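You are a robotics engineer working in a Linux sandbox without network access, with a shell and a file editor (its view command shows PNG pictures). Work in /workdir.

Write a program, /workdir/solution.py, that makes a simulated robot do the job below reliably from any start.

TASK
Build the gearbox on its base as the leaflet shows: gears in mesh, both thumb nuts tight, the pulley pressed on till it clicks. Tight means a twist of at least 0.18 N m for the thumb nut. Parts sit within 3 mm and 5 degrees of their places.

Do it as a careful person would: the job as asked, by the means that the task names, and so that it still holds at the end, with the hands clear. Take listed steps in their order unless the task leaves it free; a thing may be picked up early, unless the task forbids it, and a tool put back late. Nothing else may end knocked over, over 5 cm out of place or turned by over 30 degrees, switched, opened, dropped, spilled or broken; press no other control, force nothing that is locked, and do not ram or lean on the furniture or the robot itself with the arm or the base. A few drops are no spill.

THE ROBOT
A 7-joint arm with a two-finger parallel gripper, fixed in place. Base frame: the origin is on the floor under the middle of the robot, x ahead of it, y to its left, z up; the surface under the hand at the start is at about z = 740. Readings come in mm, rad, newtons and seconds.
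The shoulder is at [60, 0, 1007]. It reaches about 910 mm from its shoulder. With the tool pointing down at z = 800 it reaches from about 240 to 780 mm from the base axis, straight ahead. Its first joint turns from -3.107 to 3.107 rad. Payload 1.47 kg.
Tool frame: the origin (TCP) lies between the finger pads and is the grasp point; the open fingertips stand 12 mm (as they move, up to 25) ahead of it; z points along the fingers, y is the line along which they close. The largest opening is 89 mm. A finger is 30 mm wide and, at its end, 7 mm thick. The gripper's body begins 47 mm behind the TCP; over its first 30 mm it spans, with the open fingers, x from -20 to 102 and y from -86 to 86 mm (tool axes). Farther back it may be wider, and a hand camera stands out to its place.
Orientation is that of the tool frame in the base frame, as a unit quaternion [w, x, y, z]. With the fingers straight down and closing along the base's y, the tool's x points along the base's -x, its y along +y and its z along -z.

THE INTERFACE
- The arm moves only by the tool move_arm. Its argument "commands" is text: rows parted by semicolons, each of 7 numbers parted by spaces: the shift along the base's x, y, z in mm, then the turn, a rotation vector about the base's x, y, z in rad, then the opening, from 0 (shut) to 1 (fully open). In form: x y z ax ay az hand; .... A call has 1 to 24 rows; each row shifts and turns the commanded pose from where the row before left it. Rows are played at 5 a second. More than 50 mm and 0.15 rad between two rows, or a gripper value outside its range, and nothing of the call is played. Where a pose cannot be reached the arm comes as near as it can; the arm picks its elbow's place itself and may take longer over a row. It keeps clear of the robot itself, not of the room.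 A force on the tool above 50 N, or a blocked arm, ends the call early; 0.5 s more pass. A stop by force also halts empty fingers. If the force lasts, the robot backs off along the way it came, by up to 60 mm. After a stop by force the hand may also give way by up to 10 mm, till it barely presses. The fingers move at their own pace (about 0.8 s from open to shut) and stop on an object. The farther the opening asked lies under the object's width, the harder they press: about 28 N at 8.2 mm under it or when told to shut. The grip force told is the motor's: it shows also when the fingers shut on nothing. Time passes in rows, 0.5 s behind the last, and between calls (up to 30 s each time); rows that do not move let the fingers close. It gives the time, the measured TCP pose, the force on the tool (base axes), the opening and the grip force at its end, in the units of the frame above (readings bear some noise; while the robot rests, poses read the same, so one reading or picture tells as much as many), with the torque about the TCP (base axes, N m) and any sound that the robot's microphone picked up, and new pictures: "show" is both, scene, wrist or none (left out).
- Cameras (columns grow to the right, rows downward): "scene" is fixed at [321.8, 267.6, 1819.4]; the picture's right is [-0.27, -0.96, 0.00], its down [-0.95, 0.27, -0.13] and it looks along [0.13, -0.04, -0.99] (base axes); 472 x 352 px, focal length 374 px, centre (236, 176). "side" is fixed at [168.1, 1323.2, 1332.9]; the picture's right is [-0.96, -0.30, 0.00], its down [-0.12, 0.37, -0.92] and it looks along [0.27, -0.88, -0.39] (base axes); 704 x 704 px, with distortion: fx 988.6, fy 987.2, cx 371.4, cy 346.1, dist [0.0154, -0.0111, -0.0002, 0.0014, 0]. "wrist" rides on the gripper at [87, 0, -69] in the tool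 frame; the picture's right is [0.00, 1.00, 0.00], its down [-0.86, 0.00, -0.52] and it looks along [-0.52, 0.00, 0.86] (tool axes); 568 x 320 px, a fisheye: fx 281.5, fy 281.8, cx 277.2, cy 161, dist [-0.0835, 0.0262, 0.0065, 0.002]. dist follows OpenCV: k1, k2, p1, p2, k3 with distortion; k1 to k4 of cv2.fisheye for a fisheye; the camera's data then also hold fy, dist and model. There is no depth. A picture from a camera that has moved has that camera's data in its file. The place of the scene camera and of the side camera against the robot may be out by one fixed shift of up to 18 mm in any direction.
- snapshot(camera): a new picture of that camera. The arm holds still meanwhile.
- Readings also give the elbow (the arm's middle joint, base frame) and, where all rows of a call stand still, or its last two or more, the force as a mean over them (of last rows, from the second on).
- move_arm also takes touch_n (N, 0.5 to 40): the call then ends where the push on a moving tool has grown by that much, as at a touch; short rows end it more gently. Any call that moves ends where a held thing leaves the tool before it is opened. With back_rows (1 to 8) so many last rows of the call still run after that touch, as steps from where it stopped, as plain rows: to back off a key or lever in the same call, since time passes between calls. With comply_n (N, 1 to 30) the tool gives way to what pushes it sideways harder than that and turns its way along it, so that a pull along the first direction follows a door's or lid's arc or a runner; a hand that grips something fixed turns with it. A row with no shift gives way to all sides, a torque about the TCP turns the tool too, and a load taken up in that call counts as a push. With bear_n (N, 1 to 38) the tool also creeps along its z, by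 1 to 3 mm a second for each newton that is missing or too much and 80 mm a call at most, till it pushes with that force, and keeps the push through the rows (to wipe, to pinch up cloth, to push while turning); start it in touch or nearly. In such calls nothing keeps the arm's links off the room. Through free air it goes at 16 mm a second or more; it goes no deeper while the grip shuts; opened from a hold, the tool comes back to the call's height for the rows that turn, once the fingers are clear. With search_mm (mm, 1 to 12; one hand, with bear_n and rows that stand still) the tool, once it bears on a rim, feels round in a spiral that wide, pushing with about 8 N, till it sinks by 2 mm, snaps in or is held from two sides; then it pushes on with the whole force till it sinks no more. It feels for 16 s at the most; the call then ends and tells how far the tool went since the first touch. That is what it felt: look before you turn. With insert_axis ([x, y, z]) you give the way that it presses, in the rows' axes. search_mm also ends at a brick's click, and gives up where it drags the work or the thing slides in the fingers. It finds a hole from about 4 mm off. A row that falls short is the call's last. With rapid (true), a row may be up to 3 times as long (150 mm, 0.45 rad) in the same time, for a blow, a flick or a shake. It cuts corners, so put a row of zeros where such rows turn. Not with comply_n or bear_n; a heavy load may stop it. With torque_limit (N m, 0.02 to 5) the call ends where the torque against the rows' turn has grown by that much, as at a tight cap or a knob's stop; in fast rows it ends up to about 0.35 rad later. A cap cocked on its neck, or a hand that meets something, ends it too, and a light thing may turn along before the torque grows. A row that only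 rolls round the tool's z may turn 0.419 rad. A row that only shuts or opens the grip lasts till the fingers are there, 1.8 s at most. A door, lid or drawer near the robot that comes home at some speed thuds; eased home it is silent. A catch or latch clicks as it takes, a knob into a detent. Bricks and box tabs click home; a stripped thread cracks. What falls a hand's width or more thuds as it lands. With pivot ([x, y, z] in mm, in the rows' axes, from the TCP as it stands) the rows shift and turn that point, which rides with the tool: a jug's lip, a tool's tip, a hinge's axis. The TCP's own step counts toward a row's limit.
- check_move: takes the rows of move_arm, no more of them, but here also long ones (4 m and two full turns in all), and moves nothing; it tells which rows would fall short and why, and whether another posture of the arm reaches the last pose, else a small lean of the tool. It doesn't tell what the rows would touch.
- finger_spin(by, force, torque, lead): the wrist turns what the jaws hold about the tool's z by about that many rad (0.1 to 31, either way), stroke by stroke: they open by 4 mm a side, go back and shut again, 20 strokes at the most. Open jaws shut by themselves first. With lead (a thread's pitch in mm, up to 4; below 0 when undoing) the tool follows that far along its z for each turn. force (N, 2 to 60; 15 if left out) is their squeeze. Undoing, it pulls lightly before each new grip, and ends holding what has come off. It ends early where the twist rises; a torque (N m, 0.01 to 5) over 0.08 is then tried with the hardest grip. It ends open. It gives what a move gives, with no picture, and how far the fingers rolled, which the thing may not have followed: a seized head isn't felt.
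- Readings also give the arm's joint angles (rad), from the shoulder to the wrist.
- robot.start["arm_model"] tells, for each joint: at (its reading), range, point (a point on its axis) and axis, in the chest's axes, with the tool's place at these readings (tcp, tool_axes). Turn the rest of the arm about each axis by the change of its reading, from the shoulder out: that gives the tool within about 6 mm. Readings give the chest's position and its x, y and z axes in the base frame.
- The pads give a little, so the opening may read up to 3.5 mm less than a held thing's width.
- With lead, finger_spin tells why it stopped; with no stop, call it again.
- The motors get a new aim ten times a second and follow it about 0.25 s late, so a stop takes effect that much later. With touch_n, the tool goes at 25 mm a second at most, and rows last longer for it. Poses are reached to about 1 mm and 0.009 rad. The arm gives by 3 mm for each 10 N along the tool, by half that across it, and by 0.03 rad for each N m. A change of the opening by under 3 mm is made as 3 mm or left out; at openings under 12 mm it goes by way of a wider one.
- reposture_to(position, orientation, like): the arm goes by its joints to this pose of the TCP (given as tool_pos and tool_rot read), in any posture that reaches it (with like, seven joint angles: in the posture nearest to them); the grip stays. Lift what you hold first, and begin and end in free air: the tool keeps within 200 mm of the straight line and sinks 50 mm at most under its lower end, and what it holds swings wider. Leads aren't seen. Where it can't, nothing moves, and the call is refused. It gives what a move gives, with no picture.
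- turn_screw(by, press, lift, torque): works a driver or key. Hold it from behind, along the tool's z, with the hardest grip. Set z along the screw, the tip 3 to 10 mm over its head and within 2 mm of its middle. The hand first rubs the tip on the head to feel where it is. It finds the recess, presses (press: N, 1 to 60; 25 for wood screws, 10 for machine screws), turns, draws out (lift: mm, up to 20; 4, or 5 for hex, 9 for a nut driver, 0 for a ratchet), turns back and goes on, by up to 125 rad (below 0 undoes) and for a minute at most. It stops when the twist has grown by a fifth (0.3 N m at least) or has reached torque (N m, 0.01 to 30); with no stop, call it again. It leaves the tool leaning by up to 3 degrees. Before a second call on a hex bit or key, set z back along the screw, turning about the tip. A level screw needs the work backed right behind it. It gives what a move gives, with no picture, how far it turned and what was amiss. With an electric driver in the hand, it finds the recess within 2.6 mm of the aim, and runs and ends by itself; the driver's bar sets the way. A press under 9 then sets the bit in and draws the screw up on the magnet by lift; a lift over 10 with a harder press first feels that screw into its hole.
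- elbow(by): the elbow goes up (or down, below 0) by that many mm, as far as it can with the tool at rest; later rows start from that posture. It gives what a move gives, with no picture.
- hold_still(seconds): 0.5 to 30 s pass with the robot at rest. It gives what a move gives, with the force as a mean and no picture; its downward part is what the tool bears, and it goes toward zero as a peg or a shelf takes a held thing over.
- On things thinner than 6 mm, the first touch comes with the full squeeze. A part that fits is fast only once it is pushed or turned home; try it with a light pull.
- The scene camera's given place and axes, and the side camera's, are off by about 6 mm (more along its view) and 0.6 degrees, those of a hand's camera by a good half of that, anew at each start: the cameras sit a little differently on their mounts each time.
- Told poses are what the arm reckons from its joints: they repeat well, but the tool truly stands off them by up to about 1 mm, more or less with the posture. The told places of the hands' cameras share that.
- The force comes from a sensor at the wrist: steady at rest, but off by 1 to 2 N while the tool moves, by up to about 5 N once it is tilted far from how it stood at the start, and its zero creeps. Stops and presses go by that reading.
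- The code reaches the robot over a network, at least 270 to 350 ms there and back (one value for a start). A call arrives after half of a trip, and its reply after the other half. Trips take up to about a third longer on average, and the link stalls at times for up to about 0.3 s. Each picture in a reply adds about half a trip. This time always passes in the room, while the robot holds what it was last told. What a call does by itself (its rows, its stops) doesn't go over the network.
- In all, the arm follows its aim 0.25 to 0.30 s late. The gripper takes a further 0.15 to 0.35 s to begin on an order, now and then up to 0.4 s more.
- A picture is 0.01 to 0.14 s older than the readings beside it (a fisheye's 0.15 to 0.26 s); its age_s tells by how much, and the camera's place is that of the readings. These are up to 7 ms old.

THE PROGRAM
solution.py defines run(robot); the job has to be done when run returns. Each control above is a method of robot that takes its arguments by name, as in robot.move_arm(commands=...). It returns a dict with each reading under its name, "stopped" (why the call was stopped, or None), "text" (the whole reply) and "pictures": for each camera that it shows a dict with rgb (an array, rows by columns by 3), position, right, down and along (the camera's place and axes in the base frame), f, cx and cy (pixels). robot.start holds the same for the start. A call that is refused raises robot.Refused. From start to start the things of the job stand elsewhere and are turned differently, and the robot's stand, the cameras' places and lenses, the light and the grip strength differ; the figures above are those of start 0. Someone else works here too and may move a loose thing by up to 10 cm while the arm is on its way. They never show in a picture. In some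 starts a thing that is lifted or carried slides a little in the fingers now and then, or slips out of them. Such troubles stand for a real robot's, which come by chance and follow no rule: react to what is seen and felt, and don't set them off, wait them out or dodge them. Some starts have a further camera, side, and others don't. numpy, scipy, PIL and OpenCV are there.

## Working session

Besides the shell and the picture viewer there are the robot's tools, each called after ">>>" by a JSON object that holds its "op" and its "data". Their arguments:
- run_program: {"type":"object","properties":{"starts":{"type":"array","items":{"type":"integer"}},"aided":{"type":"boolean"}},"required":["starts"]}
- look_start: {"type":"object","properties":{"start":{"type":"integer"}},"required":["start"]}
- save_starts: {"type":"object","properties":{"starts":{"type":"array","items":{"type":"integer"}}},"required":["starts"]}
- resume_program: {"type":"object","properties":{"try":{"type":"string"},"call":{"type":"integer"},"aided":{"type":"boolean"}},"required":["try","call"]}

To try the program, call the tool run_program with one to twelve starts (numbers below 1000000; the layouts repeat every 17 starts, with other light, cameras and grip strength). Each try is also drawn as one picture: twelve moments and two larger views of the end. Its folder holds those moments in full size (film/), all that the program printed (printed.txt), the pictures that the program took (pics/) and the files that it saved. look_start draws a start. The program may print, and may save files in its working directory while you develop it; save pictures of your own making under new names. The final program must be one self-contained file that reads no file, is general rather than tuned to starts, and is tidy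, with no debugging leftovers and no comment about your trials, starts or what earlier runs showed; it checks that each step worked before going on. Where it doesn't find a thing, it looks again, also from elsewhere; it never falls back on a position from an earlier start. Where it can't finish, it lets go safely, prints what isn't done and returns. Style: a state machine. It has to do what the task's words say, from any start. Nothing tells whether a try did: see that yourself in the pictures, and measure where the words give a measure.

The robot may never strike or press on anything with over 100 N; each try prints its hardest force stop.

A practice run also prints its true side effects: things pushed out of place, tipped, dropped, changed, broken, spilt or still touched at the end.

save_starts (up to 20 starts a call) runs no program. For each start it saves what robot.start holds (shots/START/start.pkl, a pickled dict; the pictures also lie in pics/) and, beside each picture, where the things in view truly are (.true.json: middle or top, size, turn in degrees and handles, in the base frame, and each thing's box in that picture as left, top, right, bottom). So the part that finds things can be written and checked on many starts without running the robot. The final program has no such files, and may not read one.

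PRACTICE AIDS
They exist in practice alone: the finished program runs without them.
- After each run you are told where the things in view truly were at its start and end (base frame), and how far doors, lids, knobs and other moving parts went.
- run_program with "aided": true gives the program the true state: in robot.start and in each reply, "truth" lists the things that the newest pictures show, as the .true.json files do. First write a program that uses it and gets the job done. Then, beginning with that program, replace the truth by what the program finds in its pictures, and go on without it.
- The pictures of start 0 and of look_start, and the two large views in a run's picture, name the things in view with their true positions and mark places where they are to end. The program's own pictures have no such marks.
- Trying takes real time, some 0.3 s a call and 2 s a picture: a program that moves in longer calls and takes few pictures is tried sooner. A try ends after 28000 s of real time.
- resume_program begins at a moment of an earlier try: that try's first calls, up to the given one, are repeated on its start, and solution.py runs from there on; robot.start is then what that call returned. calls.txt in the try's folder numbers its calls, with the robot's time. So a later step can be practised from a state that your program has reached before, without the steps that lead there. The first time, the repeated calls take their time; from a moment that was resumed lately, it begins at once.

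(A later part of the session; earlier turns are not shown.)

View /workdir/view/a.png

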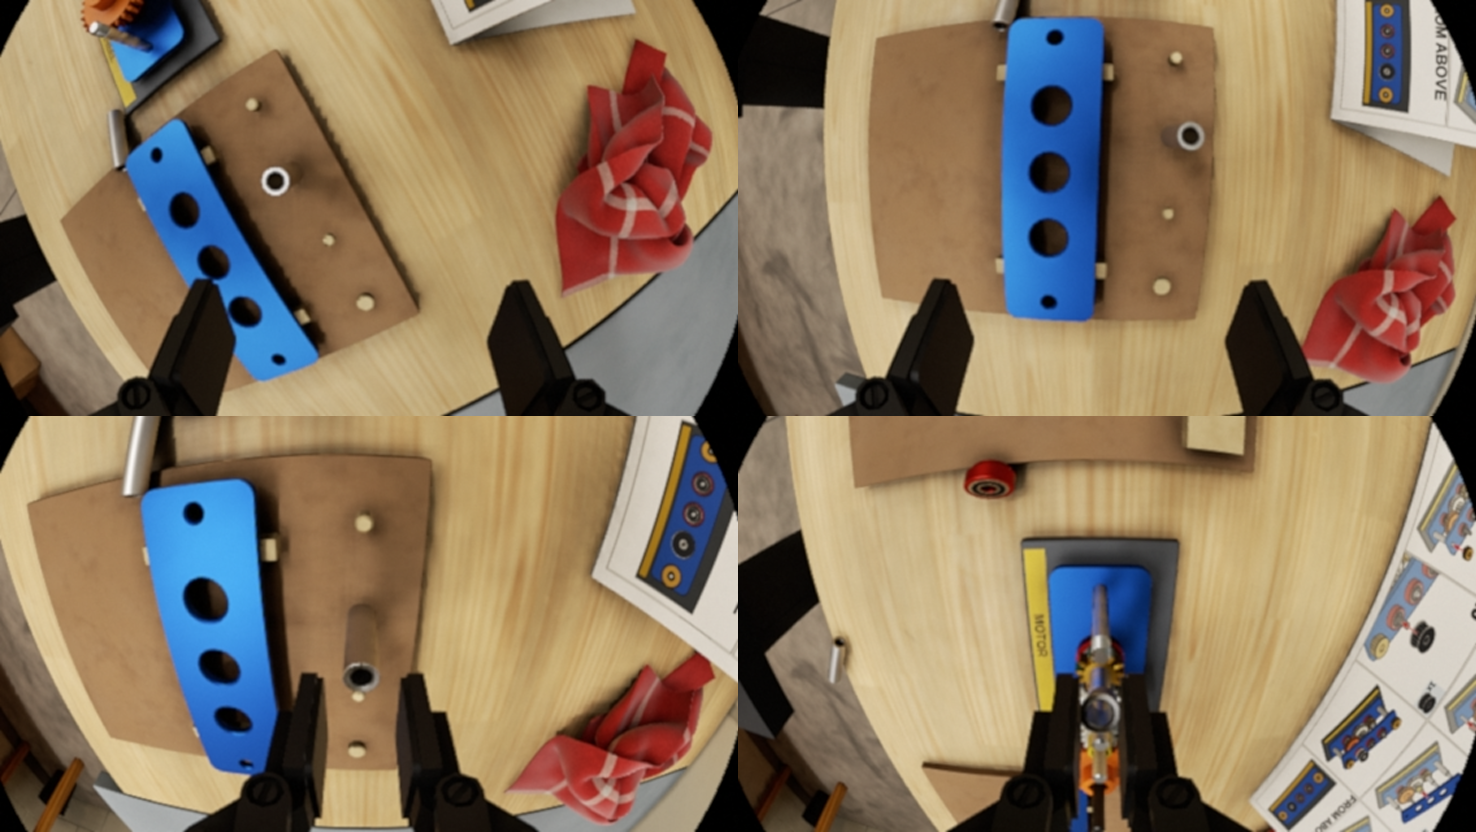

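```bash
cd /workdir && ls && ls src dev && cat src/p7_build.py
```

```text
bak
dev
pics
runs
shots
solution.py
src
start0
view
dev:
base.py
build.sh
cache
cal.pkl
cal0.py
cal1.py
cam0.py
chart0.py
det0.py
det1.py
det2.py
det3.py
drop0.py
drops.py
e.py
e1.py
ed.py
exp1.py
exp2.py
exp3.py
exp4.py
exp5.py
exp6.py
explib.py
j7.py
lie0.py
lie1.py
lie2.py
lie3.py
lie4.py
load.py
meas.py
mosaic.py
mount16.pkl
moved.py
names.py
odd.py
plan0.py
shafts.py
show.py
spy.py
st.pkl
start0.pkl
t1.py
t2.py
t3.py
t4.py
t5.py
t6.py
tr.py
trace.py

src:
p1_geometry.py
p2_shapes.py
p3_vision.py
p4_bench.py
p5_arm.py
p6_plan.py
p7_build.py


# ---------------------------------------------------------------- the state machine

OVERVIEWS = ((470, 50), (450, -200), (430, 280))
CALIBRATION_POSES = ((0, -60, 100, 90, 35), (-10, -25, 95, 125, 0), (25, 10, 115, 65, -15), (-10, 0, 95, 0, 0),
                     (25, -10, 115, -65, -15), (-10, 25, 95, -115, 0), (0, 60, 100, -90, 35))  # from the base; heading, pitch
SURVEY_SHIFTS = ((0, 0, 0), (30, 35, 0), (-15, -35, 0))
CLEAR_Z = TABLE_Z + 108  # above every part
TIGHT, THREAD_PITCH = 0.18, 1.25
MAX_ATTEMPTS = MAX_HOPS = 14
HOPS = sorted((1.7 * vec(i + j / 2, 0.87 * j, 0) for i, j in grid(range(-6, 7), range(-6, 7))), key=lambda hop: norm(hop * (1, 2, 0)))


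class State(Enum):
    CALIBRATE = auto()
    SURVEY = auto()
    SEARCH = auto()
    CHOOSE = auto()
    MEASURE = auto()
    APPROACH = auto()
    GRASP = auto()
    CARRY = auto()
    SET_DOWN = auto()
    ALIGN = auto()
    INSERT = auto()
    HOP = auto()
    MESH = auto()
    RELEASE = auto()
    VERIFY = auto()
    INSPECT = auto()
    SPIN = auto()
    TIGHTEN = auto()
    PRESS = auto()
    ADVANCE = auto()
    RECOVER = auto()
    FINISH = auto()
    END = auto()


class Builder:
    """Each state is a method of the same name that does its work and names the next state."""

    def __init__(self, robot):
        self.robot, self.arm = robot, Arm(robot)
        self.todo, self.flaws = list(STEPS), []
        self.bench = self.terrain = self.wood = None
        self.plan = self.grip = self.place = self.last_seen = self.mate_phase = None
        self.views, self.snags = [], []
        self.attempts = self.surveys = self.regrips = self.hops = 0
        self.offset, self.turn, self.lift, self.tare = ORIGIN, 0.0, 0.0, ORIGIN
        self.felt_seated, self.spun = False, 0.0

    def run(self):
        state, troubles = State.CALIBRATE, 0
        while state is not State.END:
            try:
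                state = getattr(self, state.name.lower())()
            except Dropped:
                state = State.RECOVER
            except (Bumped, self.robot.Refused):
                troubles += 1
                state = State.RECOVER if troubles < MAX_ATTEMPTS else State.FINISH
        undone = self.flaws + [f"{step.kind.name} not fitted" for step in self.todo]
        print("Not done: " + ", ".join(undone) if undone else "The gearbox is built.")

    @property
    def step(self):
        return self.todo[0]

    @property
    def kinds_due(self):
        return [step.kind for step in self.todo]

    @property
    def kind(self):
        return self.plan.part.kind

    def seat_at(self, height):
        return self.bench.base @ Frame(vec(0, self.step.y, height))

    def retry(self, state):
        self.attempts += 1
        return state if self.attempts <= MAX_ATTEMPTS else State.FINISH

    # ------------------------------------------------------------ getting about and looking

    def travel(self, goal, then=(), **options):
        """Goes to the goal over everything in between, a held part no higher than it has to be."""
        cloud = [BODY, finger_points(round(self.arm.opening))] + ([self.grip.held.out(self.kind.skin)] if self.grip else [])
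        all_known = len(self.bench.loose) + 1 >= len(self.todo)
        floor = TABLE_Z if self.grip and all_known else CLEAR_Z
        return self.arm.move(*way_over(self.terrain, self.arm, goal, np.vstack(cloud), floor), *then, step=32, **options)

    def untwist(self, leeway=0.0):
        """The elbow wanders as the arm goes about; it is brought back before a joint runs out."""
        if self.arm.is_twisted(leeway):
            self.travel(Frame(vec(*OVERVIEWS[0], TABLE_Z + 220), tool_axes(0, 25 * DEG)))
            self.arm.straighten()

    def view(self):
        return name_colours(self.arm.view(), self.wood)

    def look_down(self, spots, heading=None):
        views = []
        for spot in spots:
            self.untwist(leeway=1.1)
            self.travel(viewpoint(self.terrain, spot, self.arm.heading if heading is None else heading), look=True)
            views.append(self.view())
        return views

    def back_off(self, look=False):
        """Rises straight up with the fingers as they are, and opens them once they are clear."""
        arm = self.arm
        arm.move(arm.aim.moved(UP * max(10, CLEAR_Z - arm.pose.out(finger_points(round(arm.opening)))[:, 2].min())), step=15)
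        arm.move(grip=FULL_OPENING, look=look)

    def let_go(self, opening):
        self.grip = self.arm.load_width = None
        self.arm.move(grip=opening)

    def refit_base(self, views):
        """Follows the base, which is not fixed to the bench."""
        bench = self.bench
        near, far = (fit_pose(bench.gearbox, bench.base, views, SLIDING, blurs) for blurs in (FROM_NEAR, FROM_AFAR))
        if max(near[1], far[1]) < SURE and (rough := find_base(views)):
            anew = fit_pose(bench.gearbox, Frame(vec(*rough.p[:2], bench.base.p[2]), rough.R), views, SLIDING, FROM_AFAR)
            far = anew if anew[1] > far[1] else far
        base, score = far if far[1] > 1.15 * near[1] else near
        if score > LIKELY:
            bench.base = base

    # ------------------------------------------------------------ finding things

    def calibrate(self):
        """Finds the base, then the camera's true seat on the hand, then the deck's height by touch."""
        arm = self.arm
        for x, y in OVERVIEWS:
            arm.move(Frame(vec(x, y, TABLE_Z + 280), tool_axes(0, 25 * DEG)), grip=FULL_OPENING)
            arm.straighten()
            arm.move(look=True)
            self.wood = wood_colour([arm.view()])
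            base = find_base([self.view()])
            if base is None:
                continue
            views = []
            for *offset, heading, pitch in CALIBRATION_POSES:
                arm.move(Frame(base.p + offset, tool_axes(heading * DEG, pitch * DEG)), look=True)
                views.append(arm.view())
            base, mount, score = calibrate(views, base)
            if score > 0.4:
                error = self.touch_deck(base)
                arm.mount = mount.moved(-UP * error)
                self.bench = Bench(Frame(base.p + UP * error, rot(UP * base.yaw)))
                self.terrain = self.bench.terrain()
                return State.SURVEY
        return State.FINISH

    def touch_deck(self, base):
        """How much higher the fingertips find the deck than the camera did."""
        arm = self.arm
        touch = Frame(base.p + UP * tip_reach(32), tool_axes(base.yaw - math.pi / 2))
        arm.move(touch.moved(UP * 80), touch.moved(UP * 5), grip=32)
        arm.move(touch.moved(UP * -4), step=0.6, touch_n=3)
        error = np.clip(arm.pose.p[2] - touch.p[2], -2, 2)
        self.back_off()
        return error

    def survey(self):
        """Looks over the whole bench, each time from somewhat different places and for fainter signs."""
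        self.surveys += 1
        if self.surveys > len(SURVEY_SHIFTS):
            return State.FINISH
        rows = [(-115, y, 0) for y in range(-400, 401, 100)] + [(45, y, 0) for y in range(350, -351, -100)]
        views = self.look_down(self.bench.base.p + rows + SURVEY_SHIFTS[self.surveys - 1], math.pi / 2)
        if not self.bench.boards:
            self.bench.chart(views)
        self.bench.take_stock(views, self.kinds_due, self.bench.base.p, 330, 560, LIKELY - 0.04 * (self.surveys - 1))
        self.terrain = self.bench.terrain()
        return State.CHOOSE

    def search(self):
        """Looks around the place where a part was last seen."""
        self.terrain = self.bench.terrain()
        views = self.look_down(self.last_seen + 80 * compass(np.arange(5) * 0.4 * math.pi + self.attempts))
        if self.bench.over_base(self.last_seen, 40):
            self.refit_base(views)
        self.bench.take_stock(views, self.kinds_due, self.last_seen, 150, 150, PROBABLE)
        self.terrain = self.bench.terrain()
        return State.SURVEY if self.kind in self.bench.missing(self.kinds_due) and self.surveys < len(SURVEY_SHIFTS) else State.CHOOSE

    # ------------------------------------------------------------ picking a part up

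    def goals(self, part):
        """Where the part may go: to its seat if it is due, else to a spot on the bench."""
        step, seats = self.step, []
        if part.kind is step.kind:
            drop = max(0.5, min((step.mouth, *step.ledges)) - step.seat - 4.5)
            seats = both_ways(part.kind, Goal(self.seat_at(step.seat), 25 * DEG, drop=drop, final=True))
        return seats + resting_goals(part.kind, self.bench.roomy_spots(self.terrain), self.terrain, 1 + min(self.regrips, 3) / 2)

    def plan_for(self, part):
        """A spacer that has rolled against something may have to be taken askew."""
        goals, terrain = self.goals(part), self.bench.terrain(without=part)
        turns = (0, 15, -15, 30, -30, 42, -42) if part.kind in (WIDE_SPACER, NARROW_SPACER) else (0,)
        return next(filter(None, (plan_transfer(part, goals, terrain, self.snags, turn * DEG) for turn in turns)), None)

    def best_plan(self):
        """The handiest of the parts that lie on the gearbox, else of those that are due, else of their neighbours."""
        bench = self.bench
        strays = [part for part in bench.loose if bench.over_base(part.skin, 5)]
        for wanted in filter(None, (strays, [part for part in bench.loose if part.kind is self.step.kind])):
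            neighbours = sorted((part for part in bench.loose if part not in wanted), key=lambda part: norm(part.skin - wanted[0].centre).min())
            for parts in [wanted] + [[part] for part in neighbours[:3] if norm(part.skin - wanted[0].centre).min() < 80]:
                plans = list(filter(None, (self.plan_for(part) for part in parts if not bench.is_covered(part))))
                if plans:
                    return min(plans, key=lambda plan: plan.cost - 2 * plan.part.score)
        return None

    def choose(self):
        self.terrain = self.bench.terrain()
        self.untwist()
        plan = self.best_plan()
        if plan is None:
            return State.SURVEY
        self.plan = plan
        if self.step.mate or self.attempts:
            self.look_at_gearbox()
        return self.retry(State.MEASURE)

    def look_at_gearbox(self):
        """Notes where the base stands and how the teeth stand that the next gear has to mesh with."""
        mates = [part for part in self.bench.built if part.kind is self.step.mate]
        views = self.look_down((mates[0].pose if mates else self.bench.base).out([(-12, 0, 0), (12, 0, 0)]))
        self.refit_base(views)
        for mate in (part for part in self.bench.built if part.kind is self.step.mate):
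            self.mate_phase = tooth_phase([band for band in mate.kind.bands if band.teeth][-1], mate.pose, views)

    def measure(self):
        """Looks at the part from above: it may have been moved."""
        part, heading = self.plan.part, heading_of(self.plan.pick.tool)
        self.last_seen = part.centre
        self.views = self.look_down(part.centre + 45 * compass(heading + vec(-1, 1) * math.pi / 2), heading)
        if part.pose.tilt > 0.01:
            self.views += self.look_down([part.centre + 85 * compass(heading)], heading)
        self.bench.loose.remove(part)
        self.bench.hide_lookalikes(self.views, [part.kind])
        self.bench.hide_foreground(self.views, part)
        part = find_again(part, self.views)
        if part is None:
            return State.SEARCH
        if self.is_seated(part):
            return self.after_seating(part)
        self.bench.loose.append(part)
        plan = self.plan_for(part)
        self.plan = plan or self.plan
        return State.APPROACH if plan else State.CHOOSE

    def approach(self):
        """Comes close, ready to grip, and measures the part once more."""
        part, pick = self.plan.part, self.plan.pick
        self.terrain = self.bench.terrain()
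        hover = pick.tool.moved(-pick.tool.axis * (tip_reach(pick.opening) + 14 - pick.tool.into(part.skin)[:, 2].min()))
        hover = hover.moved(UP * max(0, -headroom(self.terrain, hover.p, hover.R, pick.opening, 1)))
        self.travel(hover.moved(UP * max(0, CLEAR_Z + 35 - hover.p[2])), [hover], grip=pick.opening, look=True)
        view = self.view()
        self.bench.hide_foreground([view], part)
        closer = best_of(refine(part.kind, part.pose, self.views + [view], blurs) for blurs in (FROM_NEAR, FROM_AFAR))
        if closer.score < 0.7 * part.score or norm(closer.centre - part.centre) > 4:
            self.snags.append(pick.tool)
            self.back_off()
            return self.retry(State.MEASURE)
        shift = Frame(closer.centre, swing(part.pose.axis, closer.pose.axis * np.sign(closer.pose.axis @ part.pose.axis)))
        pick.tool = (closer.pose @ part.pose.inverse() if part.kind is PLATE else shift @ Frame(-part.centre)) @ pick.tool
        return State.GRASP

    def grasp(self):
        arm, plan = self.arm, self.plan
        tool, self.tare = plan.pick.tool, arm.force
        self.bench.loose.remove(plan.part)
        lined_up = tool.moved(tool.axis * tool.into(arm.aim.p)[2])
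        if not arm.move(lined_up, tool.moved(-tool.axis * 4), tool.moved(-tool.axis * 2), tool, touch_n=4):
            arm.move(tool, step=1, touch_n=3)
        if norm(arm.pose.p - tool.p) < 2.5:
            arm.move(grip=0)
            held = plan.grip.held.moved(arm.pose.into(tool.p) * (1, 0, 1))
            if abs(arm.opening - plan.grip.width) < 2.5 and self.lift_free(Grip(held, plan.grip.width)):
                return State.CARRY
            self.let_go(plan.pick.opening)
        self.snags.append(tool)
        self.back_off()
        return State.SEARCH

    def lift_free(self, grip):
        """Lifts the gripped part a little; one that holds fast is put back."""
        arm = self.arm
        start, raised = arm.aim, arm.aim.moved(UP * 16)
        self.grip, self.hops, arm.load_width = grip, 0, arm.opening
        self.terrain = self.bench.terrain()
        for pull in (7, 9):
            arrived = arm.move(raised, step=8, touch_n=pull)
            if arm.force[2] < self.tare[2] - 5.5:
                arm.move(start, step=4)
                return False
            if arrived:
                break
        return True

    def carry(self):
        """Brings the part over its seat or, if the grip does not allow that, over a free spot."""
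        self.place = best_place(self.kind, self.grip, self.goals(self.plan.part), self.terrain)
        if self.place is None:
            return State.RECOVER
        load, final = (self.place.tool @ self.grip.held).out(self.kind.skin), self.place.goal.final
        height = max(-self.terrain.gaps(load, 1).min(), self.step.mouth - self.step.seat if final else self.place.drop)
        self.travel(self.place.tool.moved(UP * (height + 12)), look=final)
        return State.ALIGN if final else State.SET_DOWN

    def set_down(self):
        arm, place = self.arm, self.place
        arm.move(place.tool.moved(UP * -4), step=1.5, touch_n=3)
        pose = arm.pose @ self.grip.held
        self.let_go(place.opening + 4)
        self.back_off()
        self.bench.loose.append(Part(self.kind, pose, LIKELY))
        self.regrips += 1
        return State.CHOOSE

    # ------------------------------------------------------------ putting it in

    def align(self):
        """Looks whether the part has slid down in the fingers, and where the base now stands."""
        view, kind = self.view(), self.kind
        expected, sag = view.tool @ self.grip.held, -unit(UP + view.tool.R @ self.plan.pick.tool.R[2])
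        fits = [fit_part(kind, expected.moved(slide * sag), [view], freedoms([5 * sag, view.tool.R[:, 1]])) for slide in (0, 3, 6, 9)]
        seen = best_of(fits) if best_of(fits).score > max(0.3, 1.25 * fits[0].score) else fits[0]
        slide = (seen.centre - expected.out(kind.middle)) @ sag
        if slide > 1.5:
            self.grip.held = view.tool.inverse() @ expected.moved(slide * sag)
        self.offset, self.turn, self.lift, self.tare = ORIGIN, 0.0, 0.0, self.arm.force
        if self.step.mate:
            phase = tooth_phase(kind.bands[0], seen.pose, [view]) + wrap(heading_of(self.place.tool) - heading_of(view.tool))
            towards, teeth = self.bench.base.yaw - math.pi / 2, kind.bands[0].teeth
            self.turn = wrap(math.pi - 12 * (self.mate_phase - towards) - teeth * (phase - towards - math.pi)) / teeth
        view.hide(seen.solids, grow=4)
        self.refit_base([view])
        if kind is PLATE:
            self.turn = wrap(self.bench.base.yaw - (self.place.tool @ self.grip.held).yaw, math.pi)
        return State.INSERT

    def tool_at(self, height):
        """The tool pose that has the part upright over its seat, with its foot at this height."""
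        load = self.place.tool @ self.grip.held
        upright = swing(load.axis, self.place.goal.pose.axis) @ load.R
        middle = self.seat_at(height).out(self.kind.middle) + self.offset
        return Frame(middle, rot(UP * self.turn) @ upright) @ Frame(-self.kind.middle) @ self.grip.held.inverse()

    def height(self):
        return self.arm.pose.p[2] - self.tool_at(0).p[2]

    def lower(self, goal, push):
        """Lifts the part if it has caught, then lowers it till it is stopped, slowly wherever it may catch."""
        heights, catches = [self.height() + self.lift] * 2, vec(self.step.mouth, self.step.seat, *self.step.ledges)
        while heights[-1] > goal:
            heights.append(max(goal, heights[-1] - np.clip(abs(catches - heights[-1]).min() - 2, 0.7, 40)))
        self.arm.move(self.arm.aim.moved(UP * self.lift), *map(self.tool_at, heights), touch_n=push)
        self.lift = 0.0
        return heights[0] - self.height()

    def insert(self):
        """Lowers the part onto its seat, giving way to what pushes it sideways."""
        step = self.step
        goal = step.seat + self.place.drop
        for push in (3, 4, 5, 7, 9):
            progress = self.lower(goal - 0.3, push)
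            height, sideways = self.height(), (self.arm.force - self.tare) * (1, 1, 0)
            self.felt_seated = height < goal + 1.5
            if self.felt_seated:
                return State.RELEASE
            if any(abs(height - ledge) < 1.5 for ledge in step.ledges):
                return State.MESH
            if norm(sideways) < 1 and progress < 0.5 and (height > step.mouth - 1 or push > 4):
                break
            self.offset = self.offset + 0.15 * sideways
        if height < min((step.mouth, *step.ledges)) - 2 and height < max(goal + 5, step.mouth - 10):
            return State.RELEASE
        return State.MESH if step.ledges and height < step.mouth - 10 else State.HOP

    def hop(self):
        """The part has met a rim: tries again a little to the side."""
        self.hops += 1
        self.offset, self.lift = rot(UP * self.arm.heading) @ HOPS[self.hops], 3.0
        return State.INSERT if self.hops <= MAX_HOPS else State.RECOVER

    def mesh(self):
        """Turns a gear on: pressed lightly on the hexagon till its flats drop in, or lifted off the other gear's teeth."""
        self.hops += 1
        height, pitch = self.height(), 2 * math.pi / self.kind.bands[0].teeth
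        if self.kind is OUTPUT_GEAR and self.hops % 4:
            first = self.turn + pitch * round(2.5 - self.turn / pitch)
            poses = [self.tool_at(height + 3)]
            for self.turn, rise in [(first, 3)] + [(first - pitch * n / 4, -0.9) for n in range(21)]:
                poses.append(self.tool_at(height + rise))
            self.arm.move(*poses)
        else:
            self.turn, self.lift = self.turn + 0.38 * pitch * (1 if self.turn < 2 * pitch else -9.5), 1.2
        return State.INSERT if self.hops <= MAX_HOPS else State.RECOVER

    def release(self):
        self.let_go(self.place.opening)
        self.back_off(look=self.felt_seated)
        return State.VERIFY if self.felt_seated else State.INSPECT

    def fits_over_seat(self, views):
        step = self.step
        return [fit_part(step.kind, self.seat_at(height), views, RISING) for height in np.arange(step.home, step.mouth + 3, 3)]

    def verify(self):
        """Looks whether a part that was felt going in does sit at its seat."""
        fits = self.fits_over_seat([self.view()])
        seated, best = best_of(filter(self.is_seated, fits)), best_of(fits)
        if seated and seated.score > FAINT and (seated.score > 0.8 * best.score or norm(seated.centre - best.centre) < 2.5):
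            return self.after_seating(seated)
        return State.INSPECT

    def inspect(self):
        """Looks at the seat from three sides; a part that is cocked or caught higher up counts as loose again."""
        bench, seat = self.bench, self.seat_at(self.step.seat)
        self.terrain, self.last_seen = bench.terrain(), seat.p
        views = self.look_down(seat.out(70 * compass(vec(60, 180, 300) * DEG)))
        self.refit_base(views)
        part = self.part_over_seat(views)
        if self.is_seated(part) and part.score > (FAINT if self.felt_seated else LIKELY):
            return self.after_seating(part)
        if part.score < PROBABLE:
            return State.SEARCH
        bench.loose.append(part)
        return State.CHOOSE

    def part_over_seat(self, views):
        """The best account of what is at the seat; a shaft has to show beyond its bearing, whose rings look like a collar."""
        kind, fits = self.step.kind, self.fits_over_seat(views)
        guess = best_of(fits).pose
        fits += [refine(kind, guess.moved(UP * rise, 5 * DEG * lean), views, FROM_AFAR) for rise in (0, 7) for lean in (ORIGIN, X, -X, Y, -Y)]
        caught = None if kind is PLATE else fit_any_way(kind, guess.out(kind.heart), views, guess.p[2] - vec(0, 5))
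        seated, best = best_of(filter(self.is_seated, fits)), best_of(fits + [caught])
        part = seated if seated and seated.score > 0.82 * best.score else best
        if kind.is_shaft and is_rod(kind):
            for view in views:
                view.hide([self.seat_at(self.step.mouth).out(circle(BEARING.radius, 0)[0])], grow=1)
            part.score = fit_part(kind, part.pose, views, RISING).score
        return part

    def is_seated(self, part):
        x, y, z = self.seat_at(0).into(part.pose.p)
        return part.kind is self.step.kind and part.pose.tilt < 0.15 and math.hypot(x, y) < 3 and self.step.home - 3 < z < self.step.seat + 2.5

    def after_seating(self, part):
        if part.kind is NUT:
            return State.TIGHTEN if self.spun and self.bench.base.into(part.pose.p)[2] < self.step.home + 2.5 else State.SPIN
        return State.PRESS if part.kind is PULLEY and not self.has_clicked() else State.ADVANCE

    # ------------------------------------------------------------ driving it home

    def over_seat(self, tips, opening):
        """The tool straight down over this step's seat, with the fingertips at this height."""
        return Frame(self.seat_at(tips + tip_reach(opening)).p, tool_axes(self.bench.base.yaw + math.pi / 2))

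    def reach_nut(self, sinking=0.0):
        """Puts the open fingers around the nut, so high that they still pass over the bearing beside it after sinking that far."""
        around = self.over_seat(self.step.home + 8.5 + sinking, 28)
        if norm(self.arm.pose.p - around.p) > 10 or self.arm.opening > 40:
            self.travel(around.moved(UP * 25), grip=36)
        return self.arm.move(around, step=4, touch_n=5) or self.arm.move(around, step=1, touch_n=5)

    def spin(self):
        """Runs the nut down its thread; one that has bound too early is cocked and is run back first."""
        arm = self.arm
        if self.spun and self.reach_nut():
            arm.adopt(self.robot.finger_spin(by=-min(self.spun + math.pi, 31), force=28))
            arm.move(grip=36)
        self.spun = 0.0
        while self.spun < 20 * math.pi and self.reach_nut(2 * THREAD_PITCH):
            arm.adopt(self.robot.finger_spin(by=4 * math.pi, force=25, torque=0.25, lead=THREAD_PITCH))
            self.spun += max(arm.reply["fingers rolled"], 1.0)
            if arm.reply["stopped"]:
                break
        self.back_off(look=True)
        return self.retry(State.VERIFY)

    def tighten(self):
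        """Twists the nut with the hardest grip till the fingers slip, and reads the twist that it has taken."""
        arm, twists, self.spun = self.arm, [0.0, 0.0], 0.0
        while len(twists) < 30 and twists[-2] < TIGHT + 0.015 and self.reach_nut():
            zero = arm.twist
            arm.move(grip=0)
            for angle in [90] + [4] * 9:
                arm.move(arm.aim.moved(turn=UP * -angle * DEG))
                twists = sorted(twists + [arm.twist - zero])
                if twists[-2] > TIGHT + 0.03:
                    break
            arm.move(grip=36)
        self.back_off()
        if twists[-2] < TIGHT and self.attempts < 6:
            return self.retry(State.VERIFY)
        if twists[-2] < TIGHT:
            self.flaws.append(f"thumb nut twisted with {twists[-2]:.2f} N m only")
        return State.ADVANCE

    def press(self):
        """Presses the pulley down with the fingertips on both sides of the shaft till it clicks."""
        arm = self.arm
        on_top = self.over_seat(self.step.seat + PULLEY.height, 14)
        self.travel(on_top.moved(UP * 15), grip=14)
        arm.move(on_top.moved(UP * -1), step=1.5, touch_n=3)
        for push in (14, 20, 26, 32, 38):
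            if not self.has_clicked():
                arm.move(rest=8, bear_n=push)
        arm.resync()
        self.back_off(look=True)
        return self.retry(State.VERIFY)

    def has_clicked(self):
        return any("snap" in sound or "click" in sound for sound in self.arm.sounds)

    def advance(self):
        step = self.todo.pop(0)
        self.bench.gearbox.parts.append(Part(step.kind, Frame(vec(0, step.y, step.home))))
        self.attempts = self.surveys = self.regrips = 0
        self.snags, self.spun, self.arm.sounds = [], 0.0, []
        return State.CHOOSE if self.todo else State.FINISH

    # ------------------------------------------------------------ trouble and the end

    def recover(self):
        """Gets the hand empty and clear; a part that it still holds is laid on the bench."""
        arm, grip = self.arm, self.grip
        if self.plan is None:
            arm.move(arm.aim.moved(UP * max(1, TABLE_Z + 250 - arm.aim.p[2])))
            arm.straighten()
            return State.CALIBRATE
        if grip and arm.opening > arm.load_width - 3:
            self.place = best_place(self.kind, grip, [goal for goal in self.goals(self.plan.part) if not goal.final], self.terrain)
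            self.place = self.place or self.plan.pick
            self.snags.append(self.plan.pick.tool)
            self.untwist(leeway=1.1)
            self.travel(self.place.tool.moved(UP * (self.place.drop + 20)))
            return State.SET_DOWN
        self.last_seen, self.felt_seated = (arm.pose @ grip.held).out(self.kind.middle) if grip else arm.pose.p, False
        if grip:
            self.lower_if_caught()
        at_seat = self.kind is self.step.kind and norm((self.last_seen - self.seat_at(0).p)[:2]) < 10
        self.let_go(min(arm.opening + 8, FULL_OPENING))
        self.back_off()
        return State.INSPECT if at_seat else State.SEARCH

    def lower_if_caught(self):
        """A part that has slipped may still hang in the fingers by a thinner section; it is lowered till it touches."""
        arm = self.arm
        arm.load_width = None
        arm.move(grip=0)
        if arm.opening > 4:
            room = headroom(self.terrain, arm.aim.p, arm.aim.R, round(arm.opening) + 8, 2)
            arm.move(arm.aim.moved(UP * -max(room, 0)), step=4, touch_n=4)

    def finish(self):
        with contextlib.suppress(Bumped, self.robot.Refused):
            self.let_go(min(self.arm.opening + 8, FULL_OPENING))
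            self.arm.move(self.arm.aim.moved(UP * 80))
        return State.END


def run(robot):
    Builder(robot).run()
```

```bash
cd /workdir && cat src/p6_plan.py
```

```text
# ---------------------------------------------------------------- planning grips and ways

VIEW_HEIGHT = 235.0
SPINS = np.array([rot(UP * angle * DEG) for angle in range(0, 360, 10)])
PICK_ROOMS = ((5.0, 5, 0.0), (3.0, 3, 0.8), (2.0, 1, 3.0))  # play inside the fingers, margin around them, cost
PLACE_ROOMS = ((4.0, 4, 0.0), (2.5, 2, 0.8))
GRAZE = 2.7  # for a part that has fallen over, the fingertips may give up their clearance over the bench


def box_skin(box, spacing):
    points = grid(*(np.linspace(low, high, 1 + math.ceil((high - low) / s)) for low, high, s in zip(*box, spacing)))
    return points[np.any((points == box[0]) | (points == box[1]), 1)]


BODY = np.vstack([box_skin(box, (13, 13, 25)) for box in (
    ((-25, -52, -83), (25, 52, -47)), ((-37, -52, -152), (37, 52, -83)), ((-55, -18, -119), (-37, 18, -83)),
    ((75, -13, -100), (108, 13, -68)), ((37, -6, -122), (75, 6, -92)))]
    + [circle(radius, z, spacing=14)[0] for radius, z in ((53, -175), (60, -200), (75, -230), (75, -260), (75, -290))])


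@lru_cache(maxsize=64)
def finger_points(opening):
    boxes = finger_boxes(opening)
    points = np.vstack([box_skin(box, (5.4, 7, 10)) for box in boxes[:2]] + [box_skin(box, (10, 9, 16)) for box in boxes[2:]])
    return np.vstack([points, points * (1, -1, 1)])


def carried(points, p, R):
    return p[..., None, :] + points @ np.swapaxes(R, -1, -2)


def headroom(terrain, p, R, opening, margin):
    """How far tool poses could sink before the hand comes too close to something."""
    fingers, body = carried(finger_points(opening), p, R), carried(BODY, p, R)
    return np.minimum(terrain.gaps(fingers, margin).min(-1) - 1.2, terrain.gaps(body, 8).min(-1) - 4)


@dataclass(eq=False)
class Grip:
    """A way to hold a part: its pose in the tool frame and its width between the pads."""
    held: Frame
    width: float
    cost: float = 0.0


@dataclass(eq=False)
class Goal:
    """A pose that a part has or is to have; the hand may be kept up to `drop` above it."""
    pose: Frame
    easy_tilt: float
    rooms: tuple = PLACE_ROOMS
    cost: float = 0.0
    drop: float = 0.0
    final: bool = False
    snags: tuple = ()  # tool poses that have failed

    @cached_property
    def spins(self):
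        """The pose's axes at all turns about the part's own axis, beginning with its y axis level."""
        return rot(UP * bearing_of(self.pose.axis)) @ rot(Y * self.pose.tilt) @ SPINS

    def tilt_cost(self, tilt):
        return tilt / self.easy_tilt * (0.4 + 0.8 * tilt / self.easy_tilt)


@dataclass(eq=False)
class Reach:
    """A tool pose that has a gripped part at a goal, and the opening that there is room for."""
    goal: Goal
    tool: Frame
    opening: float
    drop: float
    cost: float


def contact(band, held, width):
    """The points, 0.5 mm apart, where a band's axis runs between the pads well clear of their edges."""
    line = held.out(grid((-2, 2), [0], np.arange(band.low + 0.25, band.high, 0.5))).reshape(2, -1, 3)
    return line.mean(0)[np.all((abs(line[..., 0]) < 15) & (abs(tip_reach(width) - 18 - line[..., 2]) < 18), 0)]


@lru_cache(maxsize=None)
def grips_for(kind):
    """The firm grips on a part's bands, with the fingers at any slant to its axis, and from end to end."""
    grips = {}
    slants = [sign * s * DEG for s in (0, 10, 20, 30, 45, 60, 75, 90, 105, 120, 135, 150, 165, 180) for sign in (1, -1)]
    for band in (b for b in kind.bands if b.high - b.low >= 6):
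        width, length = 2 * band.radius, band.high - band.low
        wider = kind.skin[(norm(kind.skin[:, :2]) > band.radius + 0.3) & (kind is not PLATE)]
        anchors = np.linspace(band.low + 3, band.high - 3, math.ceil(length / 7))
        for slant, anchor, x, depth in itertools.product(slants, anchors, (0, -6, 6, -11, 11, -14, 14), (1.5, 3, 4.5, 6, 9)):
            R = rot(Y * (math.pi + slant))
            held = Frame(vec(x, 0, tip_reach(width) - depth) - anchor * R[:, 2], R)
            line, others = contact(band, held, width), held.out(wider)
            fouled = np.any((abs(others[:, 1]) > band.radius) & (abs(others[:, 0]) < 17.5) & (others[:, 2] < tip_reach(width) + 1.2))
            if len(line) >= 7 and not fouled and held.out(kind.skin)[:, 2].min() > -30:
                cost = 16 / min(len(line), 44) + 0.7 * (line[:, 0].mean() / 10) ** 2 + 0.3 / (tip_reach(width) - line[:, 2].min())
                grips[(round(slant / DEG) % 360, *np.round(held.p))] = Grip(held, width, cost)
    if kind is PLATE:
        return [Grip(grip.held @ Frame(ORIGIN, across), grip.width, grip.cost) for grip in grips.values() for across in SPINS[9::18]]
    endwise = (Frame(vec(x, kind.height / 2, tip_reach(kind.height) - 2.5), rot(X * math.pi / 2)) for x in (0, -10, 10, -14, 14))
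    return list(grips.values()) + [Grip(held, kind.height, 4 + (held.p[0] / 14) ** 8) for held in endwise]


def best_reach(kind, grip, goal, terrain, limit=math.inf):
    """The cheapest turn about the part's axis that has the hand clear of everything; None if over the limit."""
    R = (goal.pose.R[None] if kind is PLATE else goal.spins) @ grip.held.R.T
    p = goal.pose.p - R @ grip.held.p
    tilt, roll = np.arccos(np.clip(-R[:, 2, 2], -1, 1)), np.arcsin(np.clip(R[:, 2, 1], -1, 1))
    cost = goal.cost + np.where(tilt < 70 * DEG, goal.tilt_cost(tilt) + (roll / 0.45) ** 2, math.inf) + 0.02 * (1 - R[:, 1, 0])
    if goal.final:
        cost += 0.6 * (R[:, :, 1] @ goal.pose.R[:, 1]) ** 2
    for snag in goal.snags:
        cost += 2.5 * np.exp(-(norm(p - snag.p) / 30) ** 2 - (norm(np.cross(R[:, :, 1], snag.R[:, 1])) / 0.35) ** 2
                             - (norm(R[:, :, 2] - snag.axis) / 0.7) ** 2)
    if cost.min() < limit:
        cost += strain(p, R)
        if goal.rooms is PICK_ROOMS:
            cost += 4 * (terrain.gaps(carried(finger_points(round(grip.width)), p, R), 2).min(-1) < -1)
    best = None
    for play, margin, squeeze in goal.rooms:
        turns = np.flatnonzero(cost + squeeze < limit)
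        if len(turns):
            opening = min(grip.width + 2 * play, FULL_OPENING)
            spare = headroom(terrain, p[turns] + R[turns, :, 2] * max(0, tip_reach(grip.width) - tip_reach(opening)), R[turns], opening, margin)
            drop = np.maximum(-spare, 0)
            tightness = 0.2 * np.sqrt(np.maximum(1.5 - spare, 0)) + 0.25 * np.clip(1 - spare / 14, 0, 1) + 0.7 * np.minimum(drop, 2 + drop / 5) * (not goal.final)
            total = np.where(drop <= goal.drop, cost[turns] + squeeze + tightness, math.inf)
            i = total.argmin()
            if total[i] < limit:
                best, limit = Reach(goal, Frame(p[turns[i]], R[turns[i]]), opening, drop[i], total[i]), total[i]
    return best


def best_place(kind, grip, goals, terrain, limit=math.inf):
    best = None
    for goal in goals:
        if least_cost(grip, goal) < limit:
            best = best_reach(kind, grip, goal, terrain, limit) or best
            limit = best.cost if best else limit
    return best


def least_cost(grip, goal):
    return goal.cost + goal.tilt_cost(abs(goal.pose.tilt + grip.held.tilt - math.pi))


@dataclass(eq=False)
class Plan:
    part: Part
    grip: Grip
    pick: Reach
    place: Reach
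    cost: float


def plan_transfer(part, goals, terrain, snags, askew):
    """The cheapest way to pick the part up and bring it to one of the goals, or None; the fingers turn it by `askew` as they shut."""
    start = Goal(part.pose.moved(turn=UP * askew, pivot=part.centre), 35 * DEG, PICK_ROOMS, drop=GRAZE * (part.pose.tilt > 1), snags=snags)
    best, limit = None, 45.0
    ranked = [(grip.cost + least_cost(grip, start), min(least_cost(grip, goal) for goal in goals), grip) for grip in grips_for(part.kind)]
    for before, after, grip in sorted(ranked, key=lambda entry: entry[0] + entry[1]):
        if before + after > limit - 0.05:
            break
        pick = best_reach(part.kind, grip, start, terrain, limit - grip.cost - after)
        place = pick and best_place(part.kind, grip, goals, terrain, limit - grip.cost - pick.cost)
        if place:
            limit = grip.cost + pick.cost + place.cost
            best = Plan(part, grip, pick, place, limit)
    return best


def raising_cost(part, terrain):
    """How awkward a lying part will be to take with the hand leaning so far that it can then be stood up."""
    R = np.array([tool_axes(bearing_of(-part.pose.axis), pitch * DEG) for pitch in (34, 49)])
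    p = part.centre + 10 * UP + 15 * part.pose.axis - 23 * R[:, :, 2]
    return np.minimum(strain(p, R) + 3 * (headroom(terrain, p, R, 18, 5) < 0), 3).sum()


def resting_goals(kind, spots, terrain, reluctance):
    """Poses in which to leave a part at these spots for a better grip: the nearer to upright the better."""
    toppling = math.atan2(kind.bands[0].radius, kind.middle[2])
    ways = [(0.0, 5.0, 0.0)] * (toppling > 0.2)  # tilt, cost, drop
    if kind is not PLATE:
        ways += [(min(0.55 * toppling, 0.5), 5.5, 0.0), (75 * DEG, 10.0, 14.0)] * (toppling > 0.5)
        ways += [(kind.lying_tilt, 11.0, 1.5 * GRAZE if is_slender(kind) else 14.0), (math.pi, 30.0, GRAZE)]
    goals = []
    for spot, (tilt, cost, drop) in itertools.product(spots, ways):
        for bearing in azimuth(spot) + vec(0, 45, -45, 82, -82, 135, -135, 180) * DEG if tilt % math.pi else [0]:
            pose = resting_pose(kind, spot, tilt, bearing)
            later = raising_cost(Part(kind, pose), terrain) if 1 < tilt < 2 else 0
            goals += both_ways(kind, Goal(pose, 45 * DEG, cost=reluctance * cost + later, drop=drop))
    return goals


def both_ways(kind, goal):
    """A tube will also do the other way up, though it is rather put the way that it stood."""
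    reversible = kind.either_way and kind is not PLATE and goal.pose.tilt < 1.5
    return [goal] + [replace(goal, pose=upended(kind, goal.pose), cost=goal.cost + 12)] * reversible


def viewpoint(terrain, spot, heading):
    """A tool pose close to this heading with the camera over the spot, or as near to it as there is room."""
    options = grid(np.arange(0, 301, 30), np.arange(-180, 180, 15) * DEG, vec(20, 35) * DEG)
    R = np.array([tool_axes(heading + turn, pitch) for _, turn, pitch in options])
    p = vec(*spot[:2], TABLE_Z + VIEW_HEIGHT) + np.outer(options[:, 0], unit(vec(480 - spot[0], -spot[1], 0))) - R @ NOMINAL_MOUNT.p
    cost = abs(options) @ (1 / 25, 1, 2) + strain(p, R) + 100 * (headroom(terrain, p, R, FULL_OPENING, 8) < 8)
    return Frame(p[cost.argmin()], R[cost.argmin()])


def way_over(terrain, arm, goal, cloud, floor):
    """Poses that take these points of the tool frame straight up, over everything and down to the goal."""
    level = [pose for pose, _ in arm.path([Frame(vec(*goal.p[:2], arm.aim.p[2]), goal.R)], 30)]
    points = np.array([pose.out(cloud) for pose in level])
    rise = np.maximum(15 - terrain.gaps(points, 20), floor - points[..., 2]).max(1)
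    rise = np.maximum.reduce([rise, np.r_[0, rise[:-1]], np.r_[rise[1:], goal.p[2] - arm.aim.p[2]]])
    rise = np.minimum(np.maximum.accumulate(rise), np.maximum.accumulate(rise[::-1])[::-1])
    way = [pose.moved(UP * up) for pose, up in zip(level, rise)]
    return way[:1] * int(rise[0] > 5) + way + way[-1:] * int(way[-1].p[2] > goal.p[2] + 5) + [goal]
```

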